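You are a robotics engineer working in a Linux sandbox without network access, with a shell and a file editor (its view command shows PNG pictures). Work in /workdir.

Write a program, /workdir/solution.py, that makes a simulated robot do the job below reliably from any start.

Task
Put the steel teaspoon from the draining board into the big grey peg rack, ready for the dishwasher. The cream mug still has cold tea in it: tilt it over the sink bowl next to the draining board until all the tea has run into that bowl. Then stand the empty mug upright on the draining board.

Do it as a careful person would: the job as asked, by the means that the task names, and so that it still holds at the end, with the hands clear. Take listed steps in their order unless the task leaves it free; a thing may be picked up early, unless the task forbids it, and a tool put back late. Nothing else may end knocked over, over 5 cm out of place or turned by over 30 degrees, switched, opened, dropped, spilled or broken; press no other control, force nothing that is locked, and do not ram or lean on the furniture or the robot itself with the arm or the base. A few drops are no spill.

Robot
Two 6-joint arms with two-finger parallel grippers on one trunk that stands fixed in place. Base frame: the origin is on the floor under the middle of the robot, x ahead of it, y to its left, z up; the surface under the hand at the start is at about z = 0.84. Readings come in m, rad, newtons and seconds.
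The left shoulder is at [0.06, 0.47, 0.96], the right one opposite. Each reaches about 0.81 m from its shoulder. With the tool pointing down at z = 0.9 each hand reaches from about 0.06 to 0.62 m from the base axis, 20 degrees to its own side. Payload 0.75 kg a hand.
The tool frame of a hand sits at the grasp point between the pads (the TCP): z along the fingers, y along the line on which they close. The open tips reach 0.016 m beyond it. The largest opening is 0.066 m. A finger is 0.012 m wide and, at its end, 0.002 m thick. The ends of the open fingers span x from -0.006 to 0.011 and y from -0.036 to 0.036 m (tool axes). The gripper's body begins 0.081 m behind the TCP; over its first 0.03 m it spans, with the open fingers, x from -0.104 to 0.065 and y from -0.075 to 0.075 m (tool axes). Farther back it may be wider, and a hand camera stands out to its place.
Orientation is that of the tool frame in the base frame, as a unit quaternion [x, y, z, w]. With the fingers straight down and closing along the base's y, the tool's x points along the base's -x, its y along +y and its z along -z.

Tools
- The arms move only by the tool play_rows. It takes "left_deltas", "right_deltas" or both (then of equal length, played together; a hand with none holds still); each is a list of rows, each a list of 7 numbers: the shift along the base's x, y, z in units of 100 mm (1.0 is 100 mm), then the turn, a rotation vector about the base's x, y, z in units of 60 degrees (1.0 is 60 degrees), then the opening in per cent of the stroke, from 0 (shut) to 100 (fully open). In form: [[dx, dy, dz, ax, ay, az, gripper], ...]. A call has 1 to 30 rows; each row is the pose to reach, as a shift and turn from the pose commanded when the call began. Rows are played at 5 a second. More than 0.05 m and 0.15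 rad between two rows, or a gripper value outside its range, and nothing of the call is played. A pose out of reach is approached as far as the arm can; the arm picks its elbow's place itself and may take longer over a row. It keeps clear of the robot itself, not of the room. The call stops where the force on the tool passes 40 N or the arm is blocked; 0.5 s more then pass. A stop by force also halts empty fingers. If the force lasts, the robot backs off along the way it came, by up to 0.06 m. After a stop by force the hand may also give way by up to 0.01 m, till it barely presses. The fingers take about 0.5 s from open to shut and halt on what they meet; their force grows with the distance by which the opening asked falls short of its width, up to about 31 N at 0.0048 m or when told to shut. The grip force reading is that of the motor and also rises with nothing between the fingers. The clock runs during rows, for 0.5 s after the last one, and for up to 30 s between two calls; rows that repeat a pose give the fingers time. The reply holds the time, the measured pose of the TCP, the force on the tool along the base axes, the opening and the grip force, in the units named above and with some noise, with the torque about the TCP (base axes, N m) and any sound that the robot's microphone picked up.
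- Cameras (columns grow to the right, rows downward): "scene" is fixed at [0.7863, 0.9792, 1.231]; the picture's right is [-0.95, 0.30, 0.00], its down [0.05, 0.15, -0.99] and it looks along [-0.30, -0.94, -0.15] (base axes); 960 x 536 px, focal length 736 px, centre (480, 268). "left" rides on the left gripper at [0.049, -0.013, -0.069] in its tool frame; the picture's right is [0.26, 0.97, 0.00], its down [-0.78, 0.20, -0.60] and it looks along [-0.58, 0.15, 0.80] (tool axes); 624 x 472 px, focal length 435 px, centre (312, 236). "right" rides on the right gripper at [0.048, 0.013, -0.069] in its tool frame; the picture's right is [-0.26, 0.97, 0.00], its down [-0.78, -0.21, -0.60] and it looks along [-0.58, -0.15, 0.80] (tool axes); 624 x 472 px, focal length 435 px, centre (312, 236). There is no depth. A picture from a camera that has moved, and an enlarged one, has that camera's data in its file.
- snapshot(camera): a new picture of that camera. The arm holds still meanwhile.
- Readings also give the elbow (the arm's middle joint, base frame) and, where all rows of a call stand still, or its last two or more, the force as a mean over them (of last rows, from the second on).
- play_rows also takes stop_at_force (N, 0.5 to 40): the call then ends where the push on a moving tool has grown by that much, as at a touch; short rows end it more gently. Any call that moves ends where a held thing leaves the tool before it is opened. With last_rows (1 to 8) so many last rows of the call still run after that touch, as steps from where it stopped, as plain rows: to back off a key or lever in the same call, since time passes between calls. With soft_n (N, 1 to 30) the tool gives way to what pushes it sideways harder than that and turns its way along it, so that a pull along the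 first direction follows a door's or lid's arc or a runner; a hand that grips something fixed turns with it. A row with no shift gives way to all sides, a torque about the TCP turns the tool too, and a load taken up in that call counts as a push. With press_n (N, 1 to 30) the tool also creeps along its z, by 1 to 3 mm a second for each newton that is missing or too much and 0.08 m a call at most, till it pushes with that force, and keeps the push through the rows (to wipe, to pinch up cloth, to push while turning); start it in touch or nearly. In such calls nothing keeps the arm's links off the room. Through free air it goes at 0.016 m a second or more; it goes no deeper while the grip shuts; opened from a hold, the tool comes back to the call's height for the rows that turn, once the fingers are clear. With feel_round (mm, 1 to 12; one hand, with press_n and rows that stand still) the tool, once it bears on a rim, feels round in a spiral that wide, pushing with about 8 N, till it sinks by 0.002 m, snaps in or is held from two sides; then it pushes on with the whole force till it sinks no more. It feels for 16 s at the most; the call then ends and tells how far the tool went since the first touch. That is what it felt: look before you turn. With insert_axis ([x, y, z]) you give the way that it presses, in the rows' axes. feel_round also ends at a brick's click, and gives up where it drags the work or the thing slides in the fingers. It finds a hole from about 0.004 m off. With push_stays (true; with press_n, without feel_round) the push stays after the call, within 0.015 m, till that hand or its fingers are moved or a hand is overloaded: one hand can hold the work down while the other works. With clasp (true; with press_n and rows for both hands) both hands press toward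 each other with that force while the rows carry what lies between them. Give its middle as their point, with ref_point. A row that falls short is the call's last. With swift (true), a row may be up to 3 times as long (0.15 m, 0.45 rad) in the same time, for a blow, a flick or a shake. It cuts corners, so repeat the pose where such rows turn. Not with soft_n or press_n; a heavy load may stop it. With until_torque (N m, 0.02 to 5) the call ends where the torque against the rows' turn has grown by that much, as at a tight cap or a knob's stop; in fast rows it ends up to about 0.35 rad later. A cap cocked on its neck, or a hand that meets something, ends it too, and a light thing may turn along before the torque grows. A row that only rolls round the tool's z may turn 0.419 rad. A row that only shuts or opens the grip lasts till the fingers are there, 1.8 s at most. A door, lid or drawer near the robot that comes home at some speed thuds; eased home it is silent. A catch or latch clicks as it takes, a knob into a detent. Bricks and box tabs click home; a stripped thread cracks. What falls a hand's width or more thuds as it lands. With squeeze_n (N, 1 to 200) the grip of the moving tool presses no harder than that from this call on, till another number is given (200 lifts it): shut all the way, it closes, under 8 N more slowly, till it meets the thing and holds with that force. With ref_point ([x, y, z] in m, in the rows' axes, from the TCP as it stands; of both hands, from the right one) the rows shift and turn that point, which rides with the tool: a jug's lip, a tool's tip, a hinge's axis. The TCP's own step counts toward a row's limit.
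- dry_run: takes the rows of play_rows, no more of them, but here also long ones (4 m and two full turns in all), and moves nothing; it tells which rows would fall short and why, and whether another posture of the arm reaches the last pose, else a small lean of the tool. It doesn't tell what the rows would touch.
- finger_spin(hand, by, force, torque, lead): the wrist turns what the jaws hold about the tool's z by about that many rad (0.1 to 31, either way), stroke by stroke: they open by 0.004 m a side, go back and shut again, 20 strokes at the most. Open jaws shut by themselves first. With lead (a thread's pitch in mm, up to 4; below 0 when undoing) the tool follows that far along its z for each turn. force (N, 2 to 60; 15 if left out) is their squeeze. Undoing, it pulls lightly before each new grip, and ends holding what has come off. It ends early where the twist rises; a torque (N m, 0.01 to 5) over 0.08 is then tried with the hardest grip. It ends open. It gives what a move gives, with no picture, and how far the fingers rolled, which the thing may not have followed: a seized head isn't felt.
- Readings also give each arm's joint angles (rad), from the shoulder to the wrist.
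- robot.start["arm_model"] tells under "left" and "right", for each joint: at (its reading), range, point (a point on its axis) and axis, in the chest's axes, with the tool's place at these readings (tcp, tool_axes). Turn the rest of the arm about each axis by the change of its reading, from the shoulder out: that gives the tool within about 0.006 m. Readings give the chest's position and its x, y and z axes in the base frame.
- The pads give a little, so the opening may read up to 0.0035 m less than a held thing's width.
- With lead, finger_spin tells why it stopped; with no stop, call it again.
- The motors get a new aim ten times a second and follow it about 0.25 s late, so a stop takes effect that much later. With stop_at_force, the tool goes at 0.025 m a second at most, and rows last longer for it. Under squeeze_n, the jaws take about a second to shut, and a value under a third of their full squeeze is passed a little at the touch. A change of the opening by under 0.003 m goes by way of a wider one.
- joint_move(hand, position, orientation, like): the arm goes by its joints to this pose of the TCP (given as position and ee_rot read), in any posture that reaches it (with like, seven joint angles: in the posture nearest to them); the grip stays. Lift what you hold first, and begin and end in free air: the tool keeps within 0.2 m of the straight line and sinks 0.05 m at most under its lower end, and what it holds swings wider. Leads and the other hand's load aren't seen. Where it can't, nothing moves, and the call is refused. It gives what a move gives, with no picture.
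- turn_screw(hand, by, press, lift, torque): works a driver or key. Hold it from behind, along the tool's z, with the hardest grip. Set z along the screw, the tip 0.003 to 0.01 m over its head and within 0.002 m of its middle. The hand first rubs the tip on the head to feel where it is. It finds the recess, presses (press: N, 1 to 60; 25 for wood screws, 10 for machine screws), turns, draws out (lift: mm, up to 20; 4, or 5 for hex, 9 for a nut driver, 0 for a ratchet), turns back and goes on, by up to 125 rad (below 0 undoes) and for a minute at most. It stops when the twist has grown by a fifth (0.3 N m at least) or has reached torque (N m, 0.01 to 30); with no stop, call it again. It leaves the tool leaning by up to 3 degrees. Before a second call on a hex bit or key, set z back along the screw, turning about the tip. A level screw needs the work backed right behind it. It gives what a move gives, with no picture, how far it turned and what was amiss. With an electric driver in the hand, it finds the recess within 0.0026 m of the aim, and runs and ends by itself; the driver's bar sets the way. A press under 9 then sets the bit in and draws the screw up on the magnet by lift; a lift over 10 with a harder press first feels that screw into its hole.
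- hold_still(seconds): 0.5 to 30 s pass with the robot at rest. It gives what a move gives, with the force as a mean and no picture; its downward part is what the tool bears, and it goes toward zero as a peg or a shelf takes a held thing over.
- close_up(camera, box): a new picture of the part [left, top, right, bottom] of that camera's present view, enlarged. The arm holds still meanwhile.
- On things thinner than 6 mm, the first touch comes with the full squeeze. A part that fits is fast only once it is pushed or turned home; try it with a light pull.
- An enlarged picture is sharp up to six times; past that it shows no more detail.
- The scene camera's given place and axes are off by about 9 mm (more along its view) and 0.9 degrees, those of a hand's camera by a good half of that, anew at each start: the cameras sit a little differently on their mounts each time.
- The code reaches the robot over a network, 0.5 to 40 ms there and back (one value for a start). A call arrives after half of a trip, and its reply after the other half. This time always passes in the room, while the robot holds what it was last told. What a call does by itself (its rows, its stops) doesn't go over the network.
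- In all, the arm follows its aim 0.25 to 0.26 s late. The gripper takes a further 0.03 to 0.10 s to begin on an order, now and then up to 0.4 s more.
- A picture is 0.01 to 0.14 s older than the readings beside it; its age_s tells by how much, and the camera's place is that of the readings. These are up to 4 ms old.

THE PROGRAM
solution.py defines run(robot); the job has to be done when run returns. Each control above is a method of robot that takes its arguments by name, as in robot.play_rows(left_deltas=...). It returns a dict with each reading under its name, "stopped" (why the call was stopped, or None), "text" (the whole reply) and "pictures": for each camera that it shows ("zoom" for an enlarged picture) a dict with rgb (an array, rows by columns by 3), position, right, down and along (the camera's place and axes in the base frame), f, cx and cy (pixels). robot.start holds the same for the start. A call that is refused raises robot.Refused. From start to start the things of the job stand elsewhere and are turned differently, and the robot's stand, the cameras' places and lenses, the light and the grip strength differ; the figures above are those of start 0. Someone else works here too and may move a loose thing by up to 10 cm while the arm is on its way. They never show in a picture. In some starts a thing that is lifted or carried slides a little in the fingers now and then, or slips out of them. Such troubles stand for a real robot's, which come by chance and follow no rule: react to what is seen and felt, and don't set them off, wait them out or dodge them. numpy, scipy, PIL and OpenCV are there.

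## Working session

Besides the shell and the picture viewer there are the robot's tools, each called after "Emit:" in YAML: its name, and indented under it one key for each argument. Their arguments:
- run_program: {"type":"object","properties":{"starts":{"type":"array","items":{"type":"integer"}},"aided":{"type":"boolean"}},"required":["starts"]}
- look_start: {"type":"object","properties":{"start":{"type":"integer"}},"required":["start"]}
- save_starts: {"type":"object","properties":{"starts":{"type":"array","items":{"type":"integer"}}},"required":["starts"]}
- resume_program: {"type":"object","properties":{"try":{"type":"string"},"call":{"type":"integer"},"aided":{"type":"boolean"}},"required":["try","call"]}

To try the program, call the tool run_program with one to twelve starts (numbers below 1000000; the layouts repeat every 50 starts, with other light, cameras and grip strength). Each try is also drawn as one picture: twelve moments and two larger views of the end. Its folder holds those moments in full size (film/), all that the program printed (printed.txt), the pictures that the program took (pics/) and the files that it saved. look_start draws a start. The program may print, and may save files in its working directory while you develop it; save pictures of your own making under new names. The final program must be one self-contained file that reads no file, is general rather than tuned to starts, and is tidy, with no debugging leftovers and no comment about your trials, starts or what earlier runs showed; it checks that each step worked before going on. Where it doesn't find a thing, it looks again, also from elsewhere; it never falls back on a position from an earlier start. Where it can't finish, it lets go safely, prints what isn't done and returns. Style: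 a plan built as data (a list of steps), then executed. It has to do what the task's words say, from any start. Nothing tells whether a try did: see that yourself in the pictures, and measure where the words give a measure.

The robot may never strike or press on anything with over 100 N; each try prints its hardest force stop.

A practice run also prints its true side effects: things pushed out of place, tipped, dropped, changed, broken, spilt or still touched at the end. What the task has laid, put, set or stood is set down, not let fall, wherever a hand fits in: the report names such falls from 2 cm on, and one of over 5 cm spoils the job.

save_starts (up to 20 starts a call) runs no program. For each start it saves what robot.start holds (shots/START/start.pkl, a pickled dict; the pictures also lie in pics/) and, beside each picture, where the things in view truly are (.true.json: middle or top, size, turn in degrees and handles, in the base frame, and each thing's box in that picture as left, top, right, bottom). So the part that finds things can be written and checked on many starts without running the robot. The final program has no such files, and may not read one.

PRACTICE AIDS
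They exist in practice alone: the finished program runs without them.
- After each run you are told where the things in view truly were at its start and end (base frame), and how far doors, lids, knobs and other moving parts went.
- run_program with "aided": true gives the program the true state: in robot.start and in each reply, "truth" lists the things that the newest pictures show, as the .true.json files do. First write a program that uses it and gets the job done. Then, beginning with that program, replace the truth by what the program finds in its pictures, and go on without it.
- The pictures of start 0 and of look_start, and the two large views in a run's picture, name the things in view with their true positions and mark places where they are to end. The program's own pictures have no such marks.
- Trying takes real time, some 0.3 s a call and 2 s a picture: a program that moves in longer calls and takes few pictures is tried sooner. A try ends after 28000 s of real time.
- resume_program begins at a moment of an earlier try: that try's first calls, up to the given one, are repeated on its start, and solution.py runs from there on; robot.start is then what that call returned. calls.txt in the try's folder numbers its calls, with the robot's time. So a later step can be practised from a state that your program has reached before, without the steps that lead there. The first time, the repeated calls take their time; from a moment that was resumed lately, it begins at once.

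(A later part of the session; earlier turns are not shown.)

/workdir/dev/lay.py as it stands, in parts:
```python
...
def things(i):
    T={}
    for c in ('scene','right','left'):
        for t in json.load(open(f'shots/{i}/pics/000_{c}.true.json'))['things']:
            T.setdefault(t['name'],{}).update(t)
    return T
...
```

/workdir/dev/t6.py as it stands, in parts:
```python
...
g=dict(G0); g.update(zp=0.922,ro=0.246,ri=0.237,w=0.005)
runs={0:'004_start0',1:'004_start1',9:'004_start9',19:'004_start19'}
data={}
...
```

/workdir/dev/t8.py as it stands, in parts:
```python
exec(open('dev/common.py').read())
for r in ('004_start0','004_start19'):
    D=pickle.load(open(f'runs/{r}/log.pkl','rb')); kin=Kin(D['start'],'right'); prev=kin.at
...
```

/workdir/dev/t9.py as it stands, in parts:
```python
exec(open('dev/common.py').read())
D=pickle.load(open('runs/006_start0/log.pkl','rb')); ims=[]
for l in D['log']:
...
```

View /workdir/dev/m1.png

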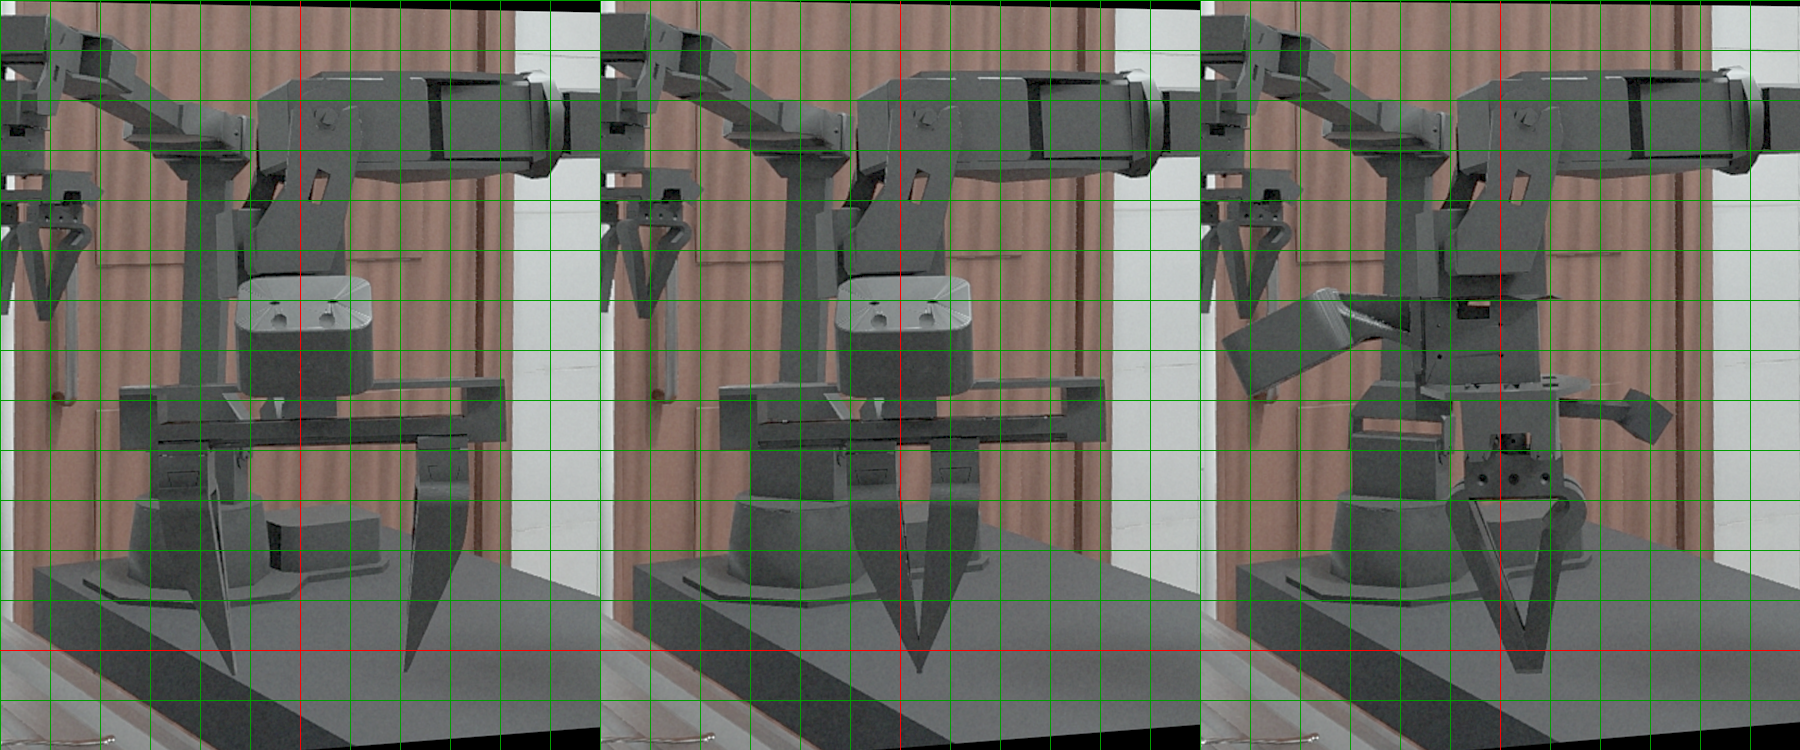

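View /workdir/dev/m2.png

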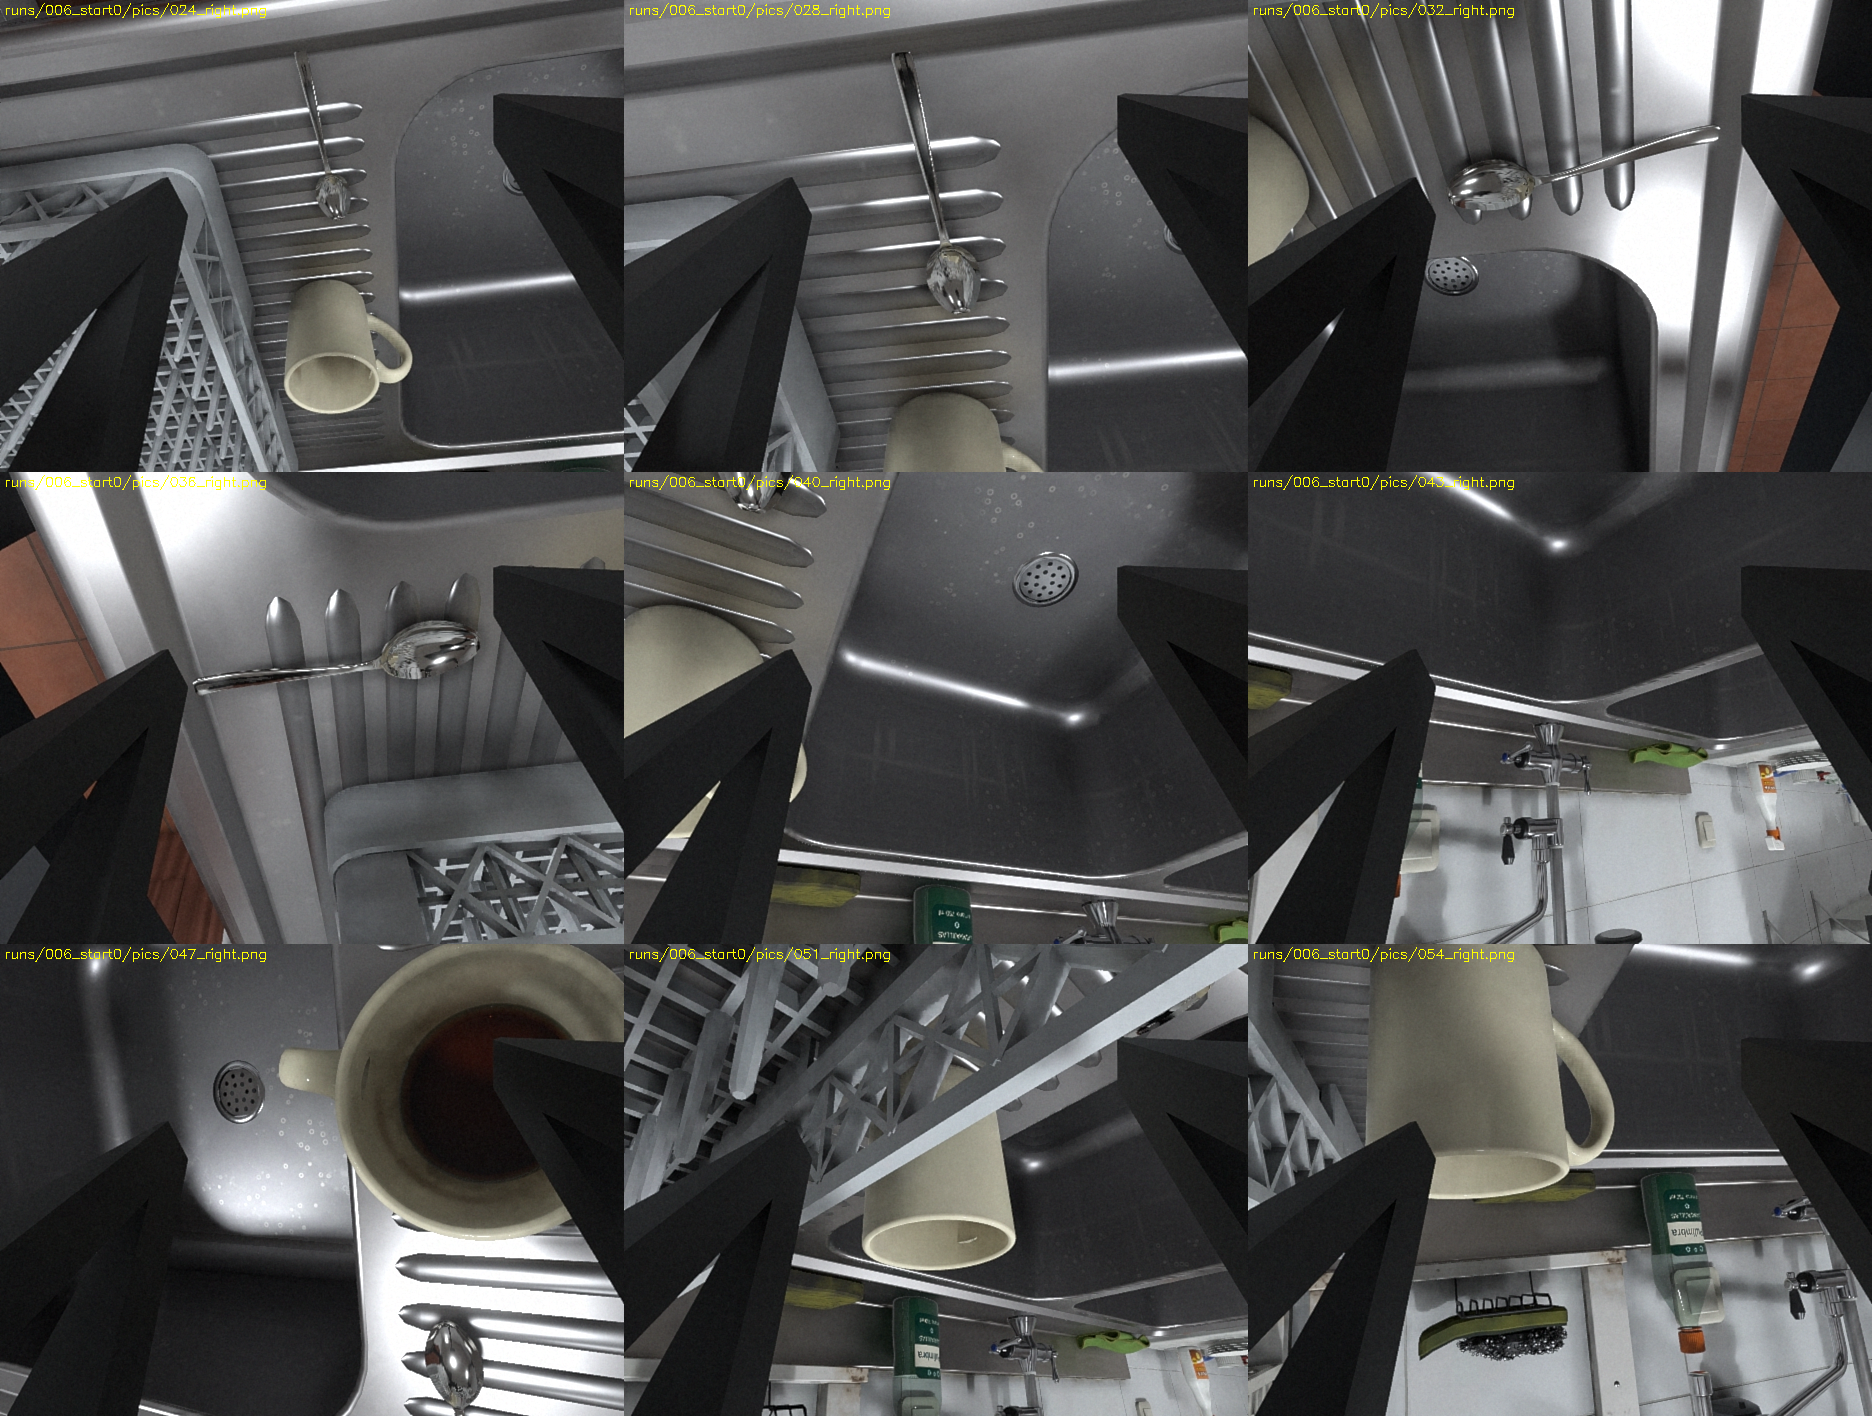

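```bash
mkdir -p /workdir/src; cd /workdir; cat > src/a_geometry.py <<'E'
"""Rack the teaspoon, pour the tea into the sink and stand the mug on the draining board.

The right hand does the job. Its motor readings are a few degrees off, so it first calibrates
itself on the lattice of the peg rack. Everything else is then measured by fitting shapes to
the hand camera's pictures. Poses are 4 x 4 matrices in the calibrated base frame (m, rad).
"""
import copy
import itertools
from collections import namedtuple

import cv2
import numpy as np
from scipy.optimize import least_squares
from scipy.spatial.transform import Rotation

BOARD_Z = 0.84
UP = np.array([0.0, 0.0, 1.0])
rad = np.radians


class Trouble(Exception):
    """A step did not work out."""


# ---------------------------------------------------------------- geometry

def pose(position=(0, 0, 0), rotation=np.eye(3)):
    T = np.eye(4)
    T[:3, :3], T[:3, 3] = rotation, position
    return T


def shift(x=0.0, y=0.0, z=0.0):
    return pose((x, y, z))


def turn(axis, angle):
    """Rotation about the x, y or z axis."""
    i, j = {"x": (1, 2), "y": (2, 0), "z": (0, 1)}[axis]
    T = np.eye(4)
    T[i, i] = T[j, j] = np.cos(angle)
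    T[j, i], T[i, j] = np.sin(angle), -np.sin(angle)
    return T


def twist(six):
    """Pose from a rotation vector followed by a shift."""
    return pose(six[3:], Rotation.from_rotvec(six[:3]).as_matrix())


def difference(A, B):
    """Rotation vector and shift that lead from B to A, in base axes."""
    return np.r_[Rotation.from_matrix(A[:3, :3] @ B[:3, :3].T).as_rotvec(), A[:3, 3] - B[:3, 3]]


def nudged(T, six):
    """T turned about its own origin and shifted, both in base axes."""
    return pose(T[:3, 3] + six[3:], Rotation.from_rotvec(six[:3]).as_matrix() @ T[:3, :3])


def apply(T, points):
    return np.asarray(points, float) @ T[:3, :3].T + T[:3, 3]


inv = np.linalg.inv
DOWN = turn("y", np.pi)


def flat(x, y, yaw=0.0, z=0.0):
    return shift(x, y, z) @ turn("z", yaw)


def yaw_of(T):
    return np.arctan2(T[1, 0], T[0, 0])


def tool_pose(position, heading=0.0, lean=0.0, roll=0.0):
    """Fingers down, then leaned toward the heading and rolled about their own axis."""
    return shift(*position) @ turn("z", heading) @ turn("y", -lean) @ DOWN @ turn("z", roll)


def line(A, B, step=0.02, angle=0.08):
    """Poses from A (left out) straight to B."""
    d = difference(B, A)
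    n = int(np.ceil(max(np.linalg.norm(d[3:]) / step, np.linalg.norm(d[:3]) / angle, 1)))
    return [nudged(A, d * k / n) for k in range(1, n + 1)]


def unit(v):
    return v / np.maximum(np.linalg.norm(v, axis=-1, keepdims=True), 1e-9)


class Kinematics:
    """Closed-form model of one arm: waist, shoulder, elbow and a three-axis wrist."""

    def __init__(self, start, side):
        model = start["arm_model"][side]
        joints = [k for k, axis in enumerate(model["axis"]) if any(axis)]
        at, points = np.array(model["at"])[joints], np.array(model["point"])[joints]
        self.limits = np.array(model["range"])[joints]
        self.shoulder = points[1] + start["chest position"]
        upper, fore = points[2] - points[1], points[4] - points[2]
        self.upper, self.fore = np.linalg.norm(upper), np.linalg.norm(fore)
        self.hand = np.linalg.norm(model["tcp"] - points[4])
        slope = [np.arctan2(np.hypot(*v[:2]), v[2]) for v in (upper, fore)]
        self.zero = np.array([0, slope[0] - at[1], slope[1] - slope[0] - at[2], 0, 0, 0])

    def frames(self, q):
        """Poses of the elbow, the wrist and the tool."""
        q = q + self.zero
        elbow = shift(*self.shoulder) @ turn("z", q[0]) @ turn("y", q[1]) @ shift(z=self.upper)
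        wrist = elbow @ turn("y", q[2]) @ shift(z=self.fore)
        tool = wrist @ turn("z", q[3]) @ turn("y", q[4]) @ turn("z", q[5]) @ shift(z=self.hand)
        return elbow, wrist, tool

    def forward(self, q):
        return self.frames(q)[2]

    def inverse(self, T):
        """Joint angles; the elbow is straight where T is too far away."""
        w = T[:3, 3] - self.hand * T[:3, 2] - self.shoulder
        bend = np.arccos(np.clip((w @ w - self.upper ** 2 - self.fore ** 2)
                                 / (2 * self.upper * self.fore), -1, 1))
        waist = np.arctan2(w[1], w[0])
        slope = (np.arctan2(np.hypot(*w[:2]), w[2])
                 - np.arctan2(self.fore * np.sin(bend), self.upper + self.fore * np.cos(bend)))
        M = (turn("z", waist) @ turn("y", slope + bend)).T @ T
        return np.array([waist, slope, bend, np.arctan2(M[1, 2], M[0, 2]),
                         np.arccos(np.clip(M[2, 2], -1, 1)),
                         np.arctan2(M[2, 1], -M[2, 0])]) - self.zero

    def slack(self, q):
        """How far the nearest joint is from its end or from a singular posture (rad)."""
        return min((q - self.limits[:, 0]).min(), (self.limits[:, 1] - q).min(),
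                   q[2] + self.zero[2] - 0.15, q[4] - 0.2)


E
cat > dev/load.py <<'E'
import glob, pickle, sys, json, time
exec(''.join(open(f).read() for f in sorted(glob.glob('/workdir/src/[a-y]_*.py'))))
sys.path.insert(0,'/workdir/dev'); from mont import mont; from lay import things
np.set_printoptions(suppress=True, linewidth=200)
E
cat > dev/t10.py <<'E'
exec(open('dev/load.py').read())
D=pickle.load(open('runs/004_start0/log.pkl','rb')); k=Kinematics(D['start'],'right')
for l in D['log'][:26:3]:
    if 'right_position' in l:
        q=np.array(l['right_joint angles'])[[0,1,3,4,5,6]]; T=pose(l['right_position'],Rotation.from_quat(l['right_ee_rot']).as_matrix())
        print((k.inverse(T)-q).round(3),(difference(k.forward(q),T)*1000).round(1), np.abs(k.forward(k.inverse(T))-T).max())
print(k.hand,k.upper,k.fore,k.shoulder)
E
python3 dev/t10.py
```

```text
[ 0.     0.001  0.001  0.    -0.001  0.001] [-0.  -0.5  1.1 -0.2 -0.1  0.4] 4.440892098500626e-16
[-0.001 -0.001  0.003 -0.    -0.001 -0.001] [ 0.3 -0.5  0.6  0.3  0.6  0.3] 3.3306690738754696e-16
[-0.001  0.    -0.002  0.001  0.001  0.001] [-1.2  1.1  1.3 -0.2  0.  -0.4] 2.706168622523819e-16
[-0.     0.     0.    -0.001 -0.001  0.001] [ 0.5  0.3  1.3 -0.2  0.2  0.1] 3.3306690738754696e-16
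[ 0.     0.001 -0.003  0.002  0.001 -0.001] [-2.   0.2 -0.8 -0.3 -0.5 -0.4] 1.6653345369377348e-16
[-0.    -0.     0.    -0.003 -0.003  0.002] [-0.7  3.4  1.1 -0.6  0.1 -0.4] 6.661338147750939e-16
0.19970663484221046 0.3059050506284589 0.3000244323384347 [ 0.0599 -0.4701  0.9601]
```

```bash
cd /workdir; cat > src/b_pictures.py <<'E'
# ---------------------------------------------------------------- pictures

# Sections of a finger: (z along the tool, half width along x, inner face, outer face).
FINGER = np.array([(0.016, 0.006, 0.000, 0.002), (-0.013, 0.0165, 0.002, 0.0155),
                   (-0.029, 0.022, 0.004, 0.023), (-0.048, 0.028, 0.005, 0.026),
                   (-0.075, 0.020, 0.007, 0.026)])


def finger_corners(gap, side, sections=FINGER):
    return np.array([(sx * half, side * (gap / 2 + face), z) for z, half, *faces in sections
                     for face in faces for sx in (-1, 1)])


def sample(image, uv):
    """The image at sub-pixel places; uv may have any shape."""
    at = uv.reshape(-1, 2).astype(np.float32)
    count = len(at)
    at = np.resize(at if count else np.zeros((1, 2), np.float32), (count // 1024 + 1, 1024, 2))
    values = cv2.remap(image, at, None, cv2.INTER_LINEAR, borderMode=cv2.BORDER_REPLICATE)
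    return values.reshape(-1, *image.shape[2:])[:count].reshape(uv.shape[:-1] + image.shape[2:])


def gradient(image, blur=0.8):
    image = cv2.GaussianBlur(image, (0, 0), blur)
    return np.dstack([cv2.Sobel(image, -1, 1, 0), cv2.Sobel(image, -1, 0, 1)]) / 8


class View:
    """A picture with its pinhole camera."""

    def __init__(self, picture):
        self.rgb = np.ascontiguousarray(picture["rgb"], np.uint8)
        self.grey = cv2.cvtColor(self.rgb, cv2.COLOR_RGB2GRAY).astype(np.float32)
        axes = np.array([picture[k] for k in ("right", "down", "along")], float).T
        self.T = self.given = pose(picture["position"], Rotation.from_matrix(axes).as_matrix())
        self.f, self.centre = picture["f"], np.array([picture["cx"], picture["cy"]]) - 0.5
        self.free = np.zeros(self.grey.shape, np.uint8)
        self.free[4:-4, 4:-4] = 1

    @property
    def eye(self):
        return self.T[:3, 3]

    def at(self, T):
        moved = copy.copy(self)
        moved.T = T
        return moved

    def project(self, points):
        local = (np.asarray(points, float) - self.eye) @ self.T[:3, :3]
        return local[..., :2] / np.maximum(local[..., 2:], 1e-3) * self.f + self.centre

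    def rays(self, uv):
        """Directions of pixels in the camera's own axes."""
        return np.concatenate([(uv - self.centre) / self.f, np.ones_like(uv[..., :1])], -1)

    def on_plane(self, uv, z):
        d = self.rays(np.asarray(uv, float)) @ self.T[:3, :3].T
        return self.eye + d * (z - self.eye[2]) / np.minimum(d[..., 2:], -1e-3)

    def shows(self, uv):
        return sample(self.free, uv) > 0

    def hull(self, points):
        """Mask of the convex body with these corners."""
        mask = np.zeros_like(self.free)
        uv = np.clip(self.project(points), -2e4, 2e4).astype(np.int32)
        return cv2.fillConvexPoly(mask, cv2.convexHull(uv), 1)

    def hide_fingers(self, tool, gap):
        hidden = sum(self.hull(apply(tool, finger_corners(gap, side, FINGER[:4])))
                     for side in (-1, 1))
        self.free = self.free * (cv2.dilate(hidden, np.ones((15, 15))) == 0)

    def normals(self, points, tangents):
        """Pixels of an outline and the directions to its left."""
        uv = self.project(points)
        along = unit(self.project(points + 1e-3 * tangents) - uv)
        return uv, along[..., ::-1] * (1, -1)


def find_edges(image, uv, normals, reach):
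    """The steepest rise along each normal within reach (pixels): its place and its height."""
    steps = np.arange(-reach - 1, reach + 1.01, 0.5)
    along = normals[:, ::-1] * (1, -1)
    profile = np.mean([sample(image, (uv + k * along)[:, None] + steps[:, None] * normals[:, None])
                       for k in (-1, 0, 1)], axis=0)
    rise, steps = profile[:, 2:] - profile[:, :-2], steps[1:-1]
    best = (rise * np.exp(-0.5 * (steps / reach) ** 2))[:, 1:-1].argmax(1) + 1
    a, b, c = (rise[np.arange(len(uv)), best + k] for k in (-1, 0, 1))
    offset = steps[best] + np.clip(0.25 * (a - c) / np.minimum(a - 2 * b + c, -1e-6), -0.5, 0.5)
    return uv + offset[:, None] * normals, np.where((b >= a) & (b >= c), b, 0)


def squared_up(view):
    """The view, turned so that the most straight edges run along the base axes."""
    found = cv2.createLineSegmentDetector().detect(view.grey.astype(np.uint8))[0]
    ends = np.zeros((0, 2, 2)) if found is None else found.reshape(-1, 2, 2).astype(float)
    length = np.linalg.norm(ends[:, 1] - ends[:, 0], axis=1)
    longest = np.argsort(-length)[:min(500, (length > 14).sum())]
    if len(longest) < 30:
        return view
    ends, length = ends[longest], length[longest]
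    first, middle = view.rays(ends[:, 0]), view.rays(ends.mean(1))
    planes = unit(np.cross(first, middle)) @ view.T[:3, :3].T
    tilts, yaws = rad(np.arange(-9, 9.1, 1.5)), rad(np.arange(-45, 45, 1.5))
    turns = Rotation.from_euler("xyz", list(itertools.product(tilts, tilts, yaws)))
    votes = np.concatenate([
        np.exp(-(np.abs(planes @ chunk.transpose(0, 2, 1)).min(-1) / rad(1.2)) ** 2) @ length
        for chunk in np.array_split(turns.as_matrix(), 20)])
    vector = turns[int(votes.argmax())].as_rotvec()

    def misses(vector):
        lines = np.cross(middle[:, None], nudged(view.T, np.r_[vector, 0, 0, 0])[:3, :3])
        return view.f * np.einsum("nkj,nj->nk", lines, first) / np.hypot(*lines[..., :2].T).T

    for tolerance in rad([2, 1.2, 0.8]):
        miss = np.abs(misses(vector))
        rows = np.flatnonzero(miss.min(1) < tolerance * length / 2 + 0.3)
        axes = miss[rows].argmin(1)
        vector = least_squares(lambda v: misses(v)[rows, axes], vector, loss="cauchy",
                               f_scale=0.3).x
    return view.at(nudged(view.T, np.r_[vector, 0, 0, 0]))


E
cat > src/c_rack.py <<'E'
# ---------------------------------------------------------------- the peg rack

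RACK_HALF, RIM_OUTER, RIM_INNER = 0.25, 0.247, 0.2387
RACK_FLOOR, PEG_TOP, RIM_TOP = BOARD_Z + 0.012, BOARD_Z + 0.082, BOARD_Z + 0.101
BAR_PITCH, BAR_WIDTH, PEG_PITCH, LAST_PEG = 0.025, 0.005, 0.05, 0.2


def rack_outline():
    """Edges of the bright tops of the floor's bars and of the rim, in the rack's frame."""
    spots = (np.arange(-9, 9)[:, None] + (0.35, 0.65)).ravel() * BAR_PITCH
    rim = np.arange(-0.215, 0.216, 0.005)
    rows = [(bar * BAR_PITCH + side * BAR_WIDTH / 2, y, RACK_FLOOR, -side)
            for bar in range(-8, 9) for side in (-1, 1) for y in spots]
    rows += [(side * edge, y, RIM_TOP, side * inward)
             for edge, inward in ((RIM_OUTER, -1), (RIM_INNER, 1)) for side in (-1, 1) for y in rim]
    rows = np.array(rows)
    points, tangents = rows[:, :3], np.cross(rows[:, 3:] * (1, 0, 0), UP)
    quarter = turn("z", np.pi / 2)
    return np.r_[points, apply(quarter, points)], np.r_[tangents, apply(quarter, tangents)]


RACK_POINTS, RACK_TANGENTS = rack_outline()
ON_RIM = RACK_POINTS[:, 2] > PEG_TOP


def peg_distance(xy):
    nearest = np.clip(np.round(xy / PEG_PITCH) * PEG_PITCH, -LAST_PEG, LAST_PEG)
    return np.linalg.norm(xy - nearest, axis=-1)


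def rack_in_sight(view):
    """Which points of the rack's outline a view (in the rack's frame) shows."""
    seen = view.shows(view.project(RACK_POINTS))
    floor = np.flatnonzero(seen & ~ON_RIM)
    foot = RACK_POINTS[floor, :2]
    slope = (view.eye[:2] - foot) / (view.eye[2] - RACK_FLOOR)
    heights = np.linspace(0, PEG_TOP - RACK_FLOOR, 16)[:, None, None]
    seen[floor] = ((np.abs(foot + slope * (RIM_TOP - RACK_FLOOR)).max(1) < RIM_INNER - 0.004)
                   & (peg_distance(foot + slope * heights).min(0) > 0.0065))
    return seen


def rack_support(view, slopes, seen, shifts=np.zeros((1, 3))):
    """How well the picture bears out each seen point, for each shift of the camera."""
    uv, normals = view.normals(RACK_POINTS[seen] - shifts[:, None], RACK_TANGENTS[seen])
    return np.tanh((sample(slopes, uv) * normals).sum(-1) / 6)


def lock_on_lattice(view, slopes):
    """Shift a view until the floor's bars fit, no matter which bar is which."""
    seen = rack_in_sight(view) & ~ON_RIM
    steps = np.arange(-BAR_PITCH / 2, BAR_PITCH / 2, 0.001)
    options = []
    for rise in np.arange(-0.024, 0.025, 0.002):
        total, best = 0, rise * UP
        for axis in (0, 1):
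            shifts = rise * UP + np.outer(steps, np.eye(3)[axis])
            bars = seen & (np.abs(RACK_TANGENTS[:, axis]) < 0.5)
            score = rack_support(view, slopes, bars, shifts).sum(1)
            total, best[axis] = total + score.max(), steps[score.argmax()]
        options.append((total, best))
    return view.at(shift(*max(options, key=lambda option: option[0])[1]) @ view.T)


def refine_on_rack(view):
    """The view fitted to the rack's edges, and the share of them that fit."""
    share = 0.0
    for reach in (4, 3, 2, 1.5):
        seen = rack_in_sight(view)
        if seen.sum() < 150:
            return view, 0.0
        points = RACK_POINTS[seen]
        uv, normals = view.normals(points, RACK_TANGENTS[seen])
        edges, rise = find_edges(view.grey, uv, normals, reach)

        def misses(six):
            moved = view.at(nudged(view.T, six))
            return ((moved.project(points) - edges) * normals).sum(1) * (rise > 4)

        fit = least_squares(misses, np.zeros(6), loss="cauchy", f_scale=0.2 * reach)
        view = view.at(nudged(view.T, fit.x))
        share = np.mean((np.abs(fit.fun) < 0.7) & (rise > 4))
    return view, share


def sight_rack(view, rack=None):
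    """The camera's pose in the rack's frame, or None; rack is its pose where that is known."""
    slopes = gradient(view.grey)
    if rack is not None:
        local = lock_on_lattice(squared_up(view.at(inv(rack) @ view.T)), slopes)
        local, share = refine_on_rack(local)
        return local.T if share > 0.6 else None
    local = squared_up(view)
    ahead = local.on_plane(local.centre, RACK_FLOOR)
    local = lock_on_lattice(local.at(shift(-ahead[0] - 0.05, -ahead[1]) @ local.T), slopes)

    def score(option):
        seen = rack_in_sight(option)
        return (rack_support(option, slopes, seen)[0] - 0.2) @ np.where(ON_RIM[seen], 3, 1)

    bars = np.arange(-11, 12) * BAR_PITCH
    local = max((local.at(shift(x, y) @ local.T) for x in bars for y in bars), key=score)
    local, share = refine_on_rack(local)
    seen = rack_in_sight(local) & ON_RIM
    borne_out = np.abs(RACK_TANGENTS[seen][rack_support(local, slopes, seen)[0] > 0.4]).sum(0)
    return local.T if share > 0.6 and borne_out[:2].min() > 25 else None


E
cat >> dev/load.py <<'E'
def views(run, cam='right'):
    D=pickle.load(open(f'/workdir/runs/{run}/log.pkl','rb')); last=D['start']; out=[]
    for l in [D['start']]+D['log']:
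        if 'right_position' in l: last=l
        if cam in l.get('pictures',{}):
            out.append(mkview(l,last,cam))
    return D['start'],out
def mkview(l,last,cam='right'):
    c=View(l['pictures'][cam]); c.q=np.array(last['right_joint angles'])[[0,1,3,4,5,6]]
    c.tool=pose(last['right_position'],Rotation.from_quat(last['right_ee_rot']).as_matrix()); c.tag=l.get('tag','start'); c.truth=l.get('truth'); c.gap=last['right_finger_gap']; c.reading=last
    return c
E
cat > dev/t11.py <<'E'
exec(open('dev/load.py').read())
for i in range(40):
    st=pickle.load(open(f'shots/{i}/start.pkl','rb')); v=mkview(st,st); v.hide_fingers(v.tool,v.gap)
    t=time.time(); L=sight_rack(v); rc=things(i)['grey peg rack']['top']
    print(i, None if L is None else (difference(shift(*rc[:2])@L,v.T)*[57.3,57.3,57.3,1e3,1e3,1e3]).round(1), round(time.time()-t,1),end=' | ' if i%2==0 else '\n')
E
python3 dev/t11.py
```

```text
0 [ 0.5 -2.6  7.8  1.  -8.  -6.7] 0.9 | 1 [-1.8  0.4  0.4  1.   0.   3.2] 0.9
2 [-3.1 -1.2  0.9  8.3 -4.3 -6.1] 0.9 | 3 [-2.2  1.   1.1  3.2 -0.4  1.1] 0.8
4 [-1.5 -0.2 -3.7  1.8  7.3  6.9] 0.8 | 5 [ 1.   0.2 -4.   4.8  4.   6.6] 0.9
6 [-2.1  1.   0.9 16.  -7.4 -6.5] 0.8 | 7 [-1.2 -0.3  2.2 -3.3 10.4  8.6] 0.8
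8 [-2.1 -2.6 -1.5  9.1  3.9 -3. ] 0.9 | 9 [-4.3 -2.6 -2.1  7.6  3.5 -6.8] 0.8
10 [ 2.1  2.   0.5  5.6 -2.4 -4. ] 0.8 | 11 [-0.  -1.  -1.4 -7.1  2.2  5.7] 0.9
12 [-2.3  1.4  0.   0.9 -1.3 -4.4] 0.8 | 13 None 0.8
14 [-1.9 -0.2  3.   6.5 -1.8  6.7] 0.8 | 15 [ 1.3 -2.5 -0.2 -7.2 -0.4  3.8] 0.9
16 [-3.4 -2.8 -2.6  1.4 10.6  4. ] 0.8 | 17 [-3.  -1.1  1.3 -2.   2.8 -0. ] 0.9
18 [-1.  -2.8  0.6  5.3  2.7 -2.4] 0.8 | 19 [ 1.2 -2.2  0.4 -5.5 -0.5  4.7] 0.9
20 [-0.6  4.2 -1.   7.7 -4.1 11. ] 0.8 | 21 [ -1.    3.9   2.6   6.5 -12.7   4.4] 0.8
22 [ 0.8 -0.   2.9 -4.   0.5  6.1] 0.8 | 23 [ 0.8  2.9 -0.2  2.7 -9.7  9.4] 0.8
24 [ 0.   4.  -4.5  4.4 -6.9  4.8] 0.8 | 25 [ -3.2  -3.1   0.8   1.4  -4.8 -14.9] 0.9
26 [-0.1  1.2  1.6  3.1 -5.4  0.1] 0.9 | 27 [ 0.5  1.2 -2.8  1.7 -7.4 -1.3] 0.8
28 [ 1.4  0.  -3.3 -5.7  2.  -0.3] 0.9 | 29 [-0.9 -0.4  2.7 -2.7  0.   5.8] 0.9
30 [ -0.3  -2.6   3.1 -11.6  -4.2   1.7] 0.9 | 31 [-3.4  2.1 -2.2  6.3  6.8  8.7] 0.8
32 [-0.  -2.5  0.7 -2.5 -1.5 -9.1] 0.9 | 33 [ 1.6  1.9 -0.1  8.9 -1.6 -6.9] 0.9
34 [-0.8 -2.9 -2.3 -4.  -0.3 -1.3] 0.9 | 35 [-0.5 -2.7 -0.8  1.7  3.6 -0.2] 0.8
36 [ 0.9 -0.7  1.4 -8.   1.8  5.7] 0.9 | 37 [ -1.9  -0.3  -3.1   3.1   6.7 -10.7] 0.8
38 [  3.4   3.9   1.2   0.  -11.7   0.5] 0.8 | 39 None 0.9
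```

```bash
cd /workdir; cat > dev/t12.py <<'E'
exec(open('dev/load.py').read())
def calib(kin, S, free_z=False):
    def misses(x):
        dq=np.r_[0,x[:5]]; rack=flat(*x[11:14])
        out=[difference(kin.forward(q+dq)@inv(kin.forward(q))@G@twist(x[5:11]), rack@L)/np.repeat([rad(0.12),0.001],3) for q,G,L in S]
        return np.r_[np.ravel(out), x[:11]/np.r_[rad([1,1,4,3,5]),rad([.4]*3),[0.004]*3]]
    R0=S[0][1]@inv(S[0][2])
    r=least_squares(misses,np.r_[np.zeros(11),R0[:2,3],yaw_of(R0)]); return r.x, r
DATA={}
for run in ('004_start0','004_start1','004_start9','004_start19','006_start0'):
    st,V=views(run); kin=Kinematics(st,'right'); S=[]; s=int(run.split('start')[1]); rack=flat(*things(s)['grey peg rack']['top'][:2]); x=np.zeros(14); x[11:13]=rack[:2,3]; keep=[]
    for v in V:
        D=kin.forward(v.q+np.r_[0,x[:5]])@inv(kin.forward(v.q)); v.T=D@v.given@twist(x[5:11]); v.hide_fingers(D@v.tool,v.gap)
        L=sight_rack(v,flat(*x[11:14]))
        if L is not None and np.linalg.norm((flat(*x[11:14])@L)[:3,3]-v.eye)<0.016: S.append((v.q,v.given,L)); keep.append(v.tag); x,r=calib(kin,S)
    print(run,keep,np.degrees(x[:8]).round(2),(x[8:11]*1000).round(1),x[11:].round(4),np.sqrt((r.fun[:len(S)*6].reshape(-1,6)**2).mean(0)).round(2))
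    DATA[run]=(S,keep,x,inv(V[0].tool)@V[0].given@twist(x[5:11]))
pickle.dump(DATA,open('dev/cal.pkl','wb'))
# fingertip corners from the silhouettes
for run,(S,keep,x,M) in DATA.items():
    st,V=views(run); m=np.percentile([v.grey for v in V],80,axis=0)
    cs,_=cv2.findContours(cv2.morphologyEx((m<75).astype(np.uint8),cv2.MORPH_OPEN,np.ones((3,3))),cv2.RETR_EXTERNAL,cv2.CHAIN_APPROX_NONE)
    M=np.mean([inv(v.tool)@v.given for v in V],axis=0)@twist(x[5:11]); v=V[0].at(M); out=[]
    for c in sorted([c for c in cs if cv2.contourArea(c)>8000],key=lambda c:c[:,0,0].mean()):
        p=cv2.approxPolyDP(c,2.5,True)[:,0].astype(float); p=p[(p[:,0]>20)&(p[:,0]<600)&(p[:,1]<270)]; p=p[np.argsort(p[:,1])]
        d=v.rays(p)@M[:3,:3].T; P=M[:3,3]+d*((0.016-M[2,3])/d[:,2:]); out.append((P[:,:2]*1000).round(1).tolist())
    print(run,M[:3,3].round(4),out)
E
python3 dev/t12.py
```

```text
004_start0 ['start', 'v2', 'v3', 'v4', 'v5', 'v6', 'v7', 'v8', 'v9', 'v10', 'v11', 'v13', 'v14', 'v15', 'v16', 'v17', 'v18', 'v19'] [ 0.04  0.02 -0.9  -2.58 -7.66 -0.09 -0.12 -0.11] [-3.5  1.4  6.9] [ 0.6318 -0.4185 -0.0061] [0.27 0.26 0.22 0.22 0.25 0.28]
004_start1 ['start', 'v0', 'v1', 'v2', 'v3', 'v4', 'v5', 'v6', 'v7', 'v8', 'v9', 'v10', 'v11', 'v12', 'v13', 'v14', 'v15', 'v16', 'v17', 'v18', 'v19'] [-0.22  0.12 -1.78  1.48 -0.04  0.4   0.21  0.15] [ 1.3 -1.6 -4.6] [ 0.5589 -0.423  -0.0137] [1.39 0.82 0.37 0.43 0.5  0.42]
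004_start9 ['start', 'v0', 'v1', 'v2', 'v3', 'v4', 'v5', 'v6', 'v7', 'v8', 'v9', 'v10', 'v11', 'v12', 'v13', 'v14', 'v15', 'v16', 'v17', 'v18', 'v19'] [ 0.03  0.08 -5.49  1.4   2.5   0.45 -0.04 -0.03] [0.5 0.7 4.1] [ 0.6071 -0.4385 -0.0292] [1.2  0.94 0.49 0.25 0.55 0.78]
004_start19 ['start', 'v0', 'v1', 'v2', 'v3', 'v4', 'v5', 'v6', 'v7', 'v8', 'v9', 'v10', 'v11', 'v12', 'v13', 'v14', 'v15', 'v16', 'v17', 'v18', 'v19'] [-0.15  0.12 -0.35 -2.33  0.03 -0.1   0.13  0.09] [-2.5  1.1 -6.9] [ 0.5851 -0.4166 -0.0088] [2.79 1.45 1.45 1.14 2.65 1.67]
006_start0 ['start', 'v1', 'v2', 'v3', 'v4', 'v5', 'v6'] [ 0.33 -0.27 -0.94 -2.56 -7.7  -0.15 -0.11 -0.1 ] [-3.8  1.3  7.5] [ 0.6331 -0.4179 -0.0059] [0.46 1.29 0.61 0.77 1.21 2.21]
004_start0 [ 0.044   0.0087 -0.064 ] [[[8.4, -32.0], [8.2, -35.8], [-2.2, -32.5]], [[9.0, 34.3], [-1.0, 34.0]]]
004_start1 [ 0.0524  0.015  -0.0713] [[[9.3, -32.2], [9.2, -35.1], [0.7, -32.2]], [[9.7, 33.4], [-0.3, 33.3]]]
004_start9 [ 0.0441  0.0121 -0.0656] [[[8.1, -33.0], [-2.1, -33.1]], [[8.3, 33.0], [-1.4, 32.3]]]
004_start19 [ 0.0523  0.0119 -0.0745] [[[9.9, -31.0], [1.6, -30.8], [5.6, -49.5], [-1.3, -31.8]], [[9.3, 35.5], [-0.7, 35.0]]]
006_start0 [ 0.0438  0.0083 -0.0634] [[[8.4, -32.1], [8.4, -34.8], [-1.6, -32.4]], [[9.1, 33.5], [-1.2, 33.4]]]
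```

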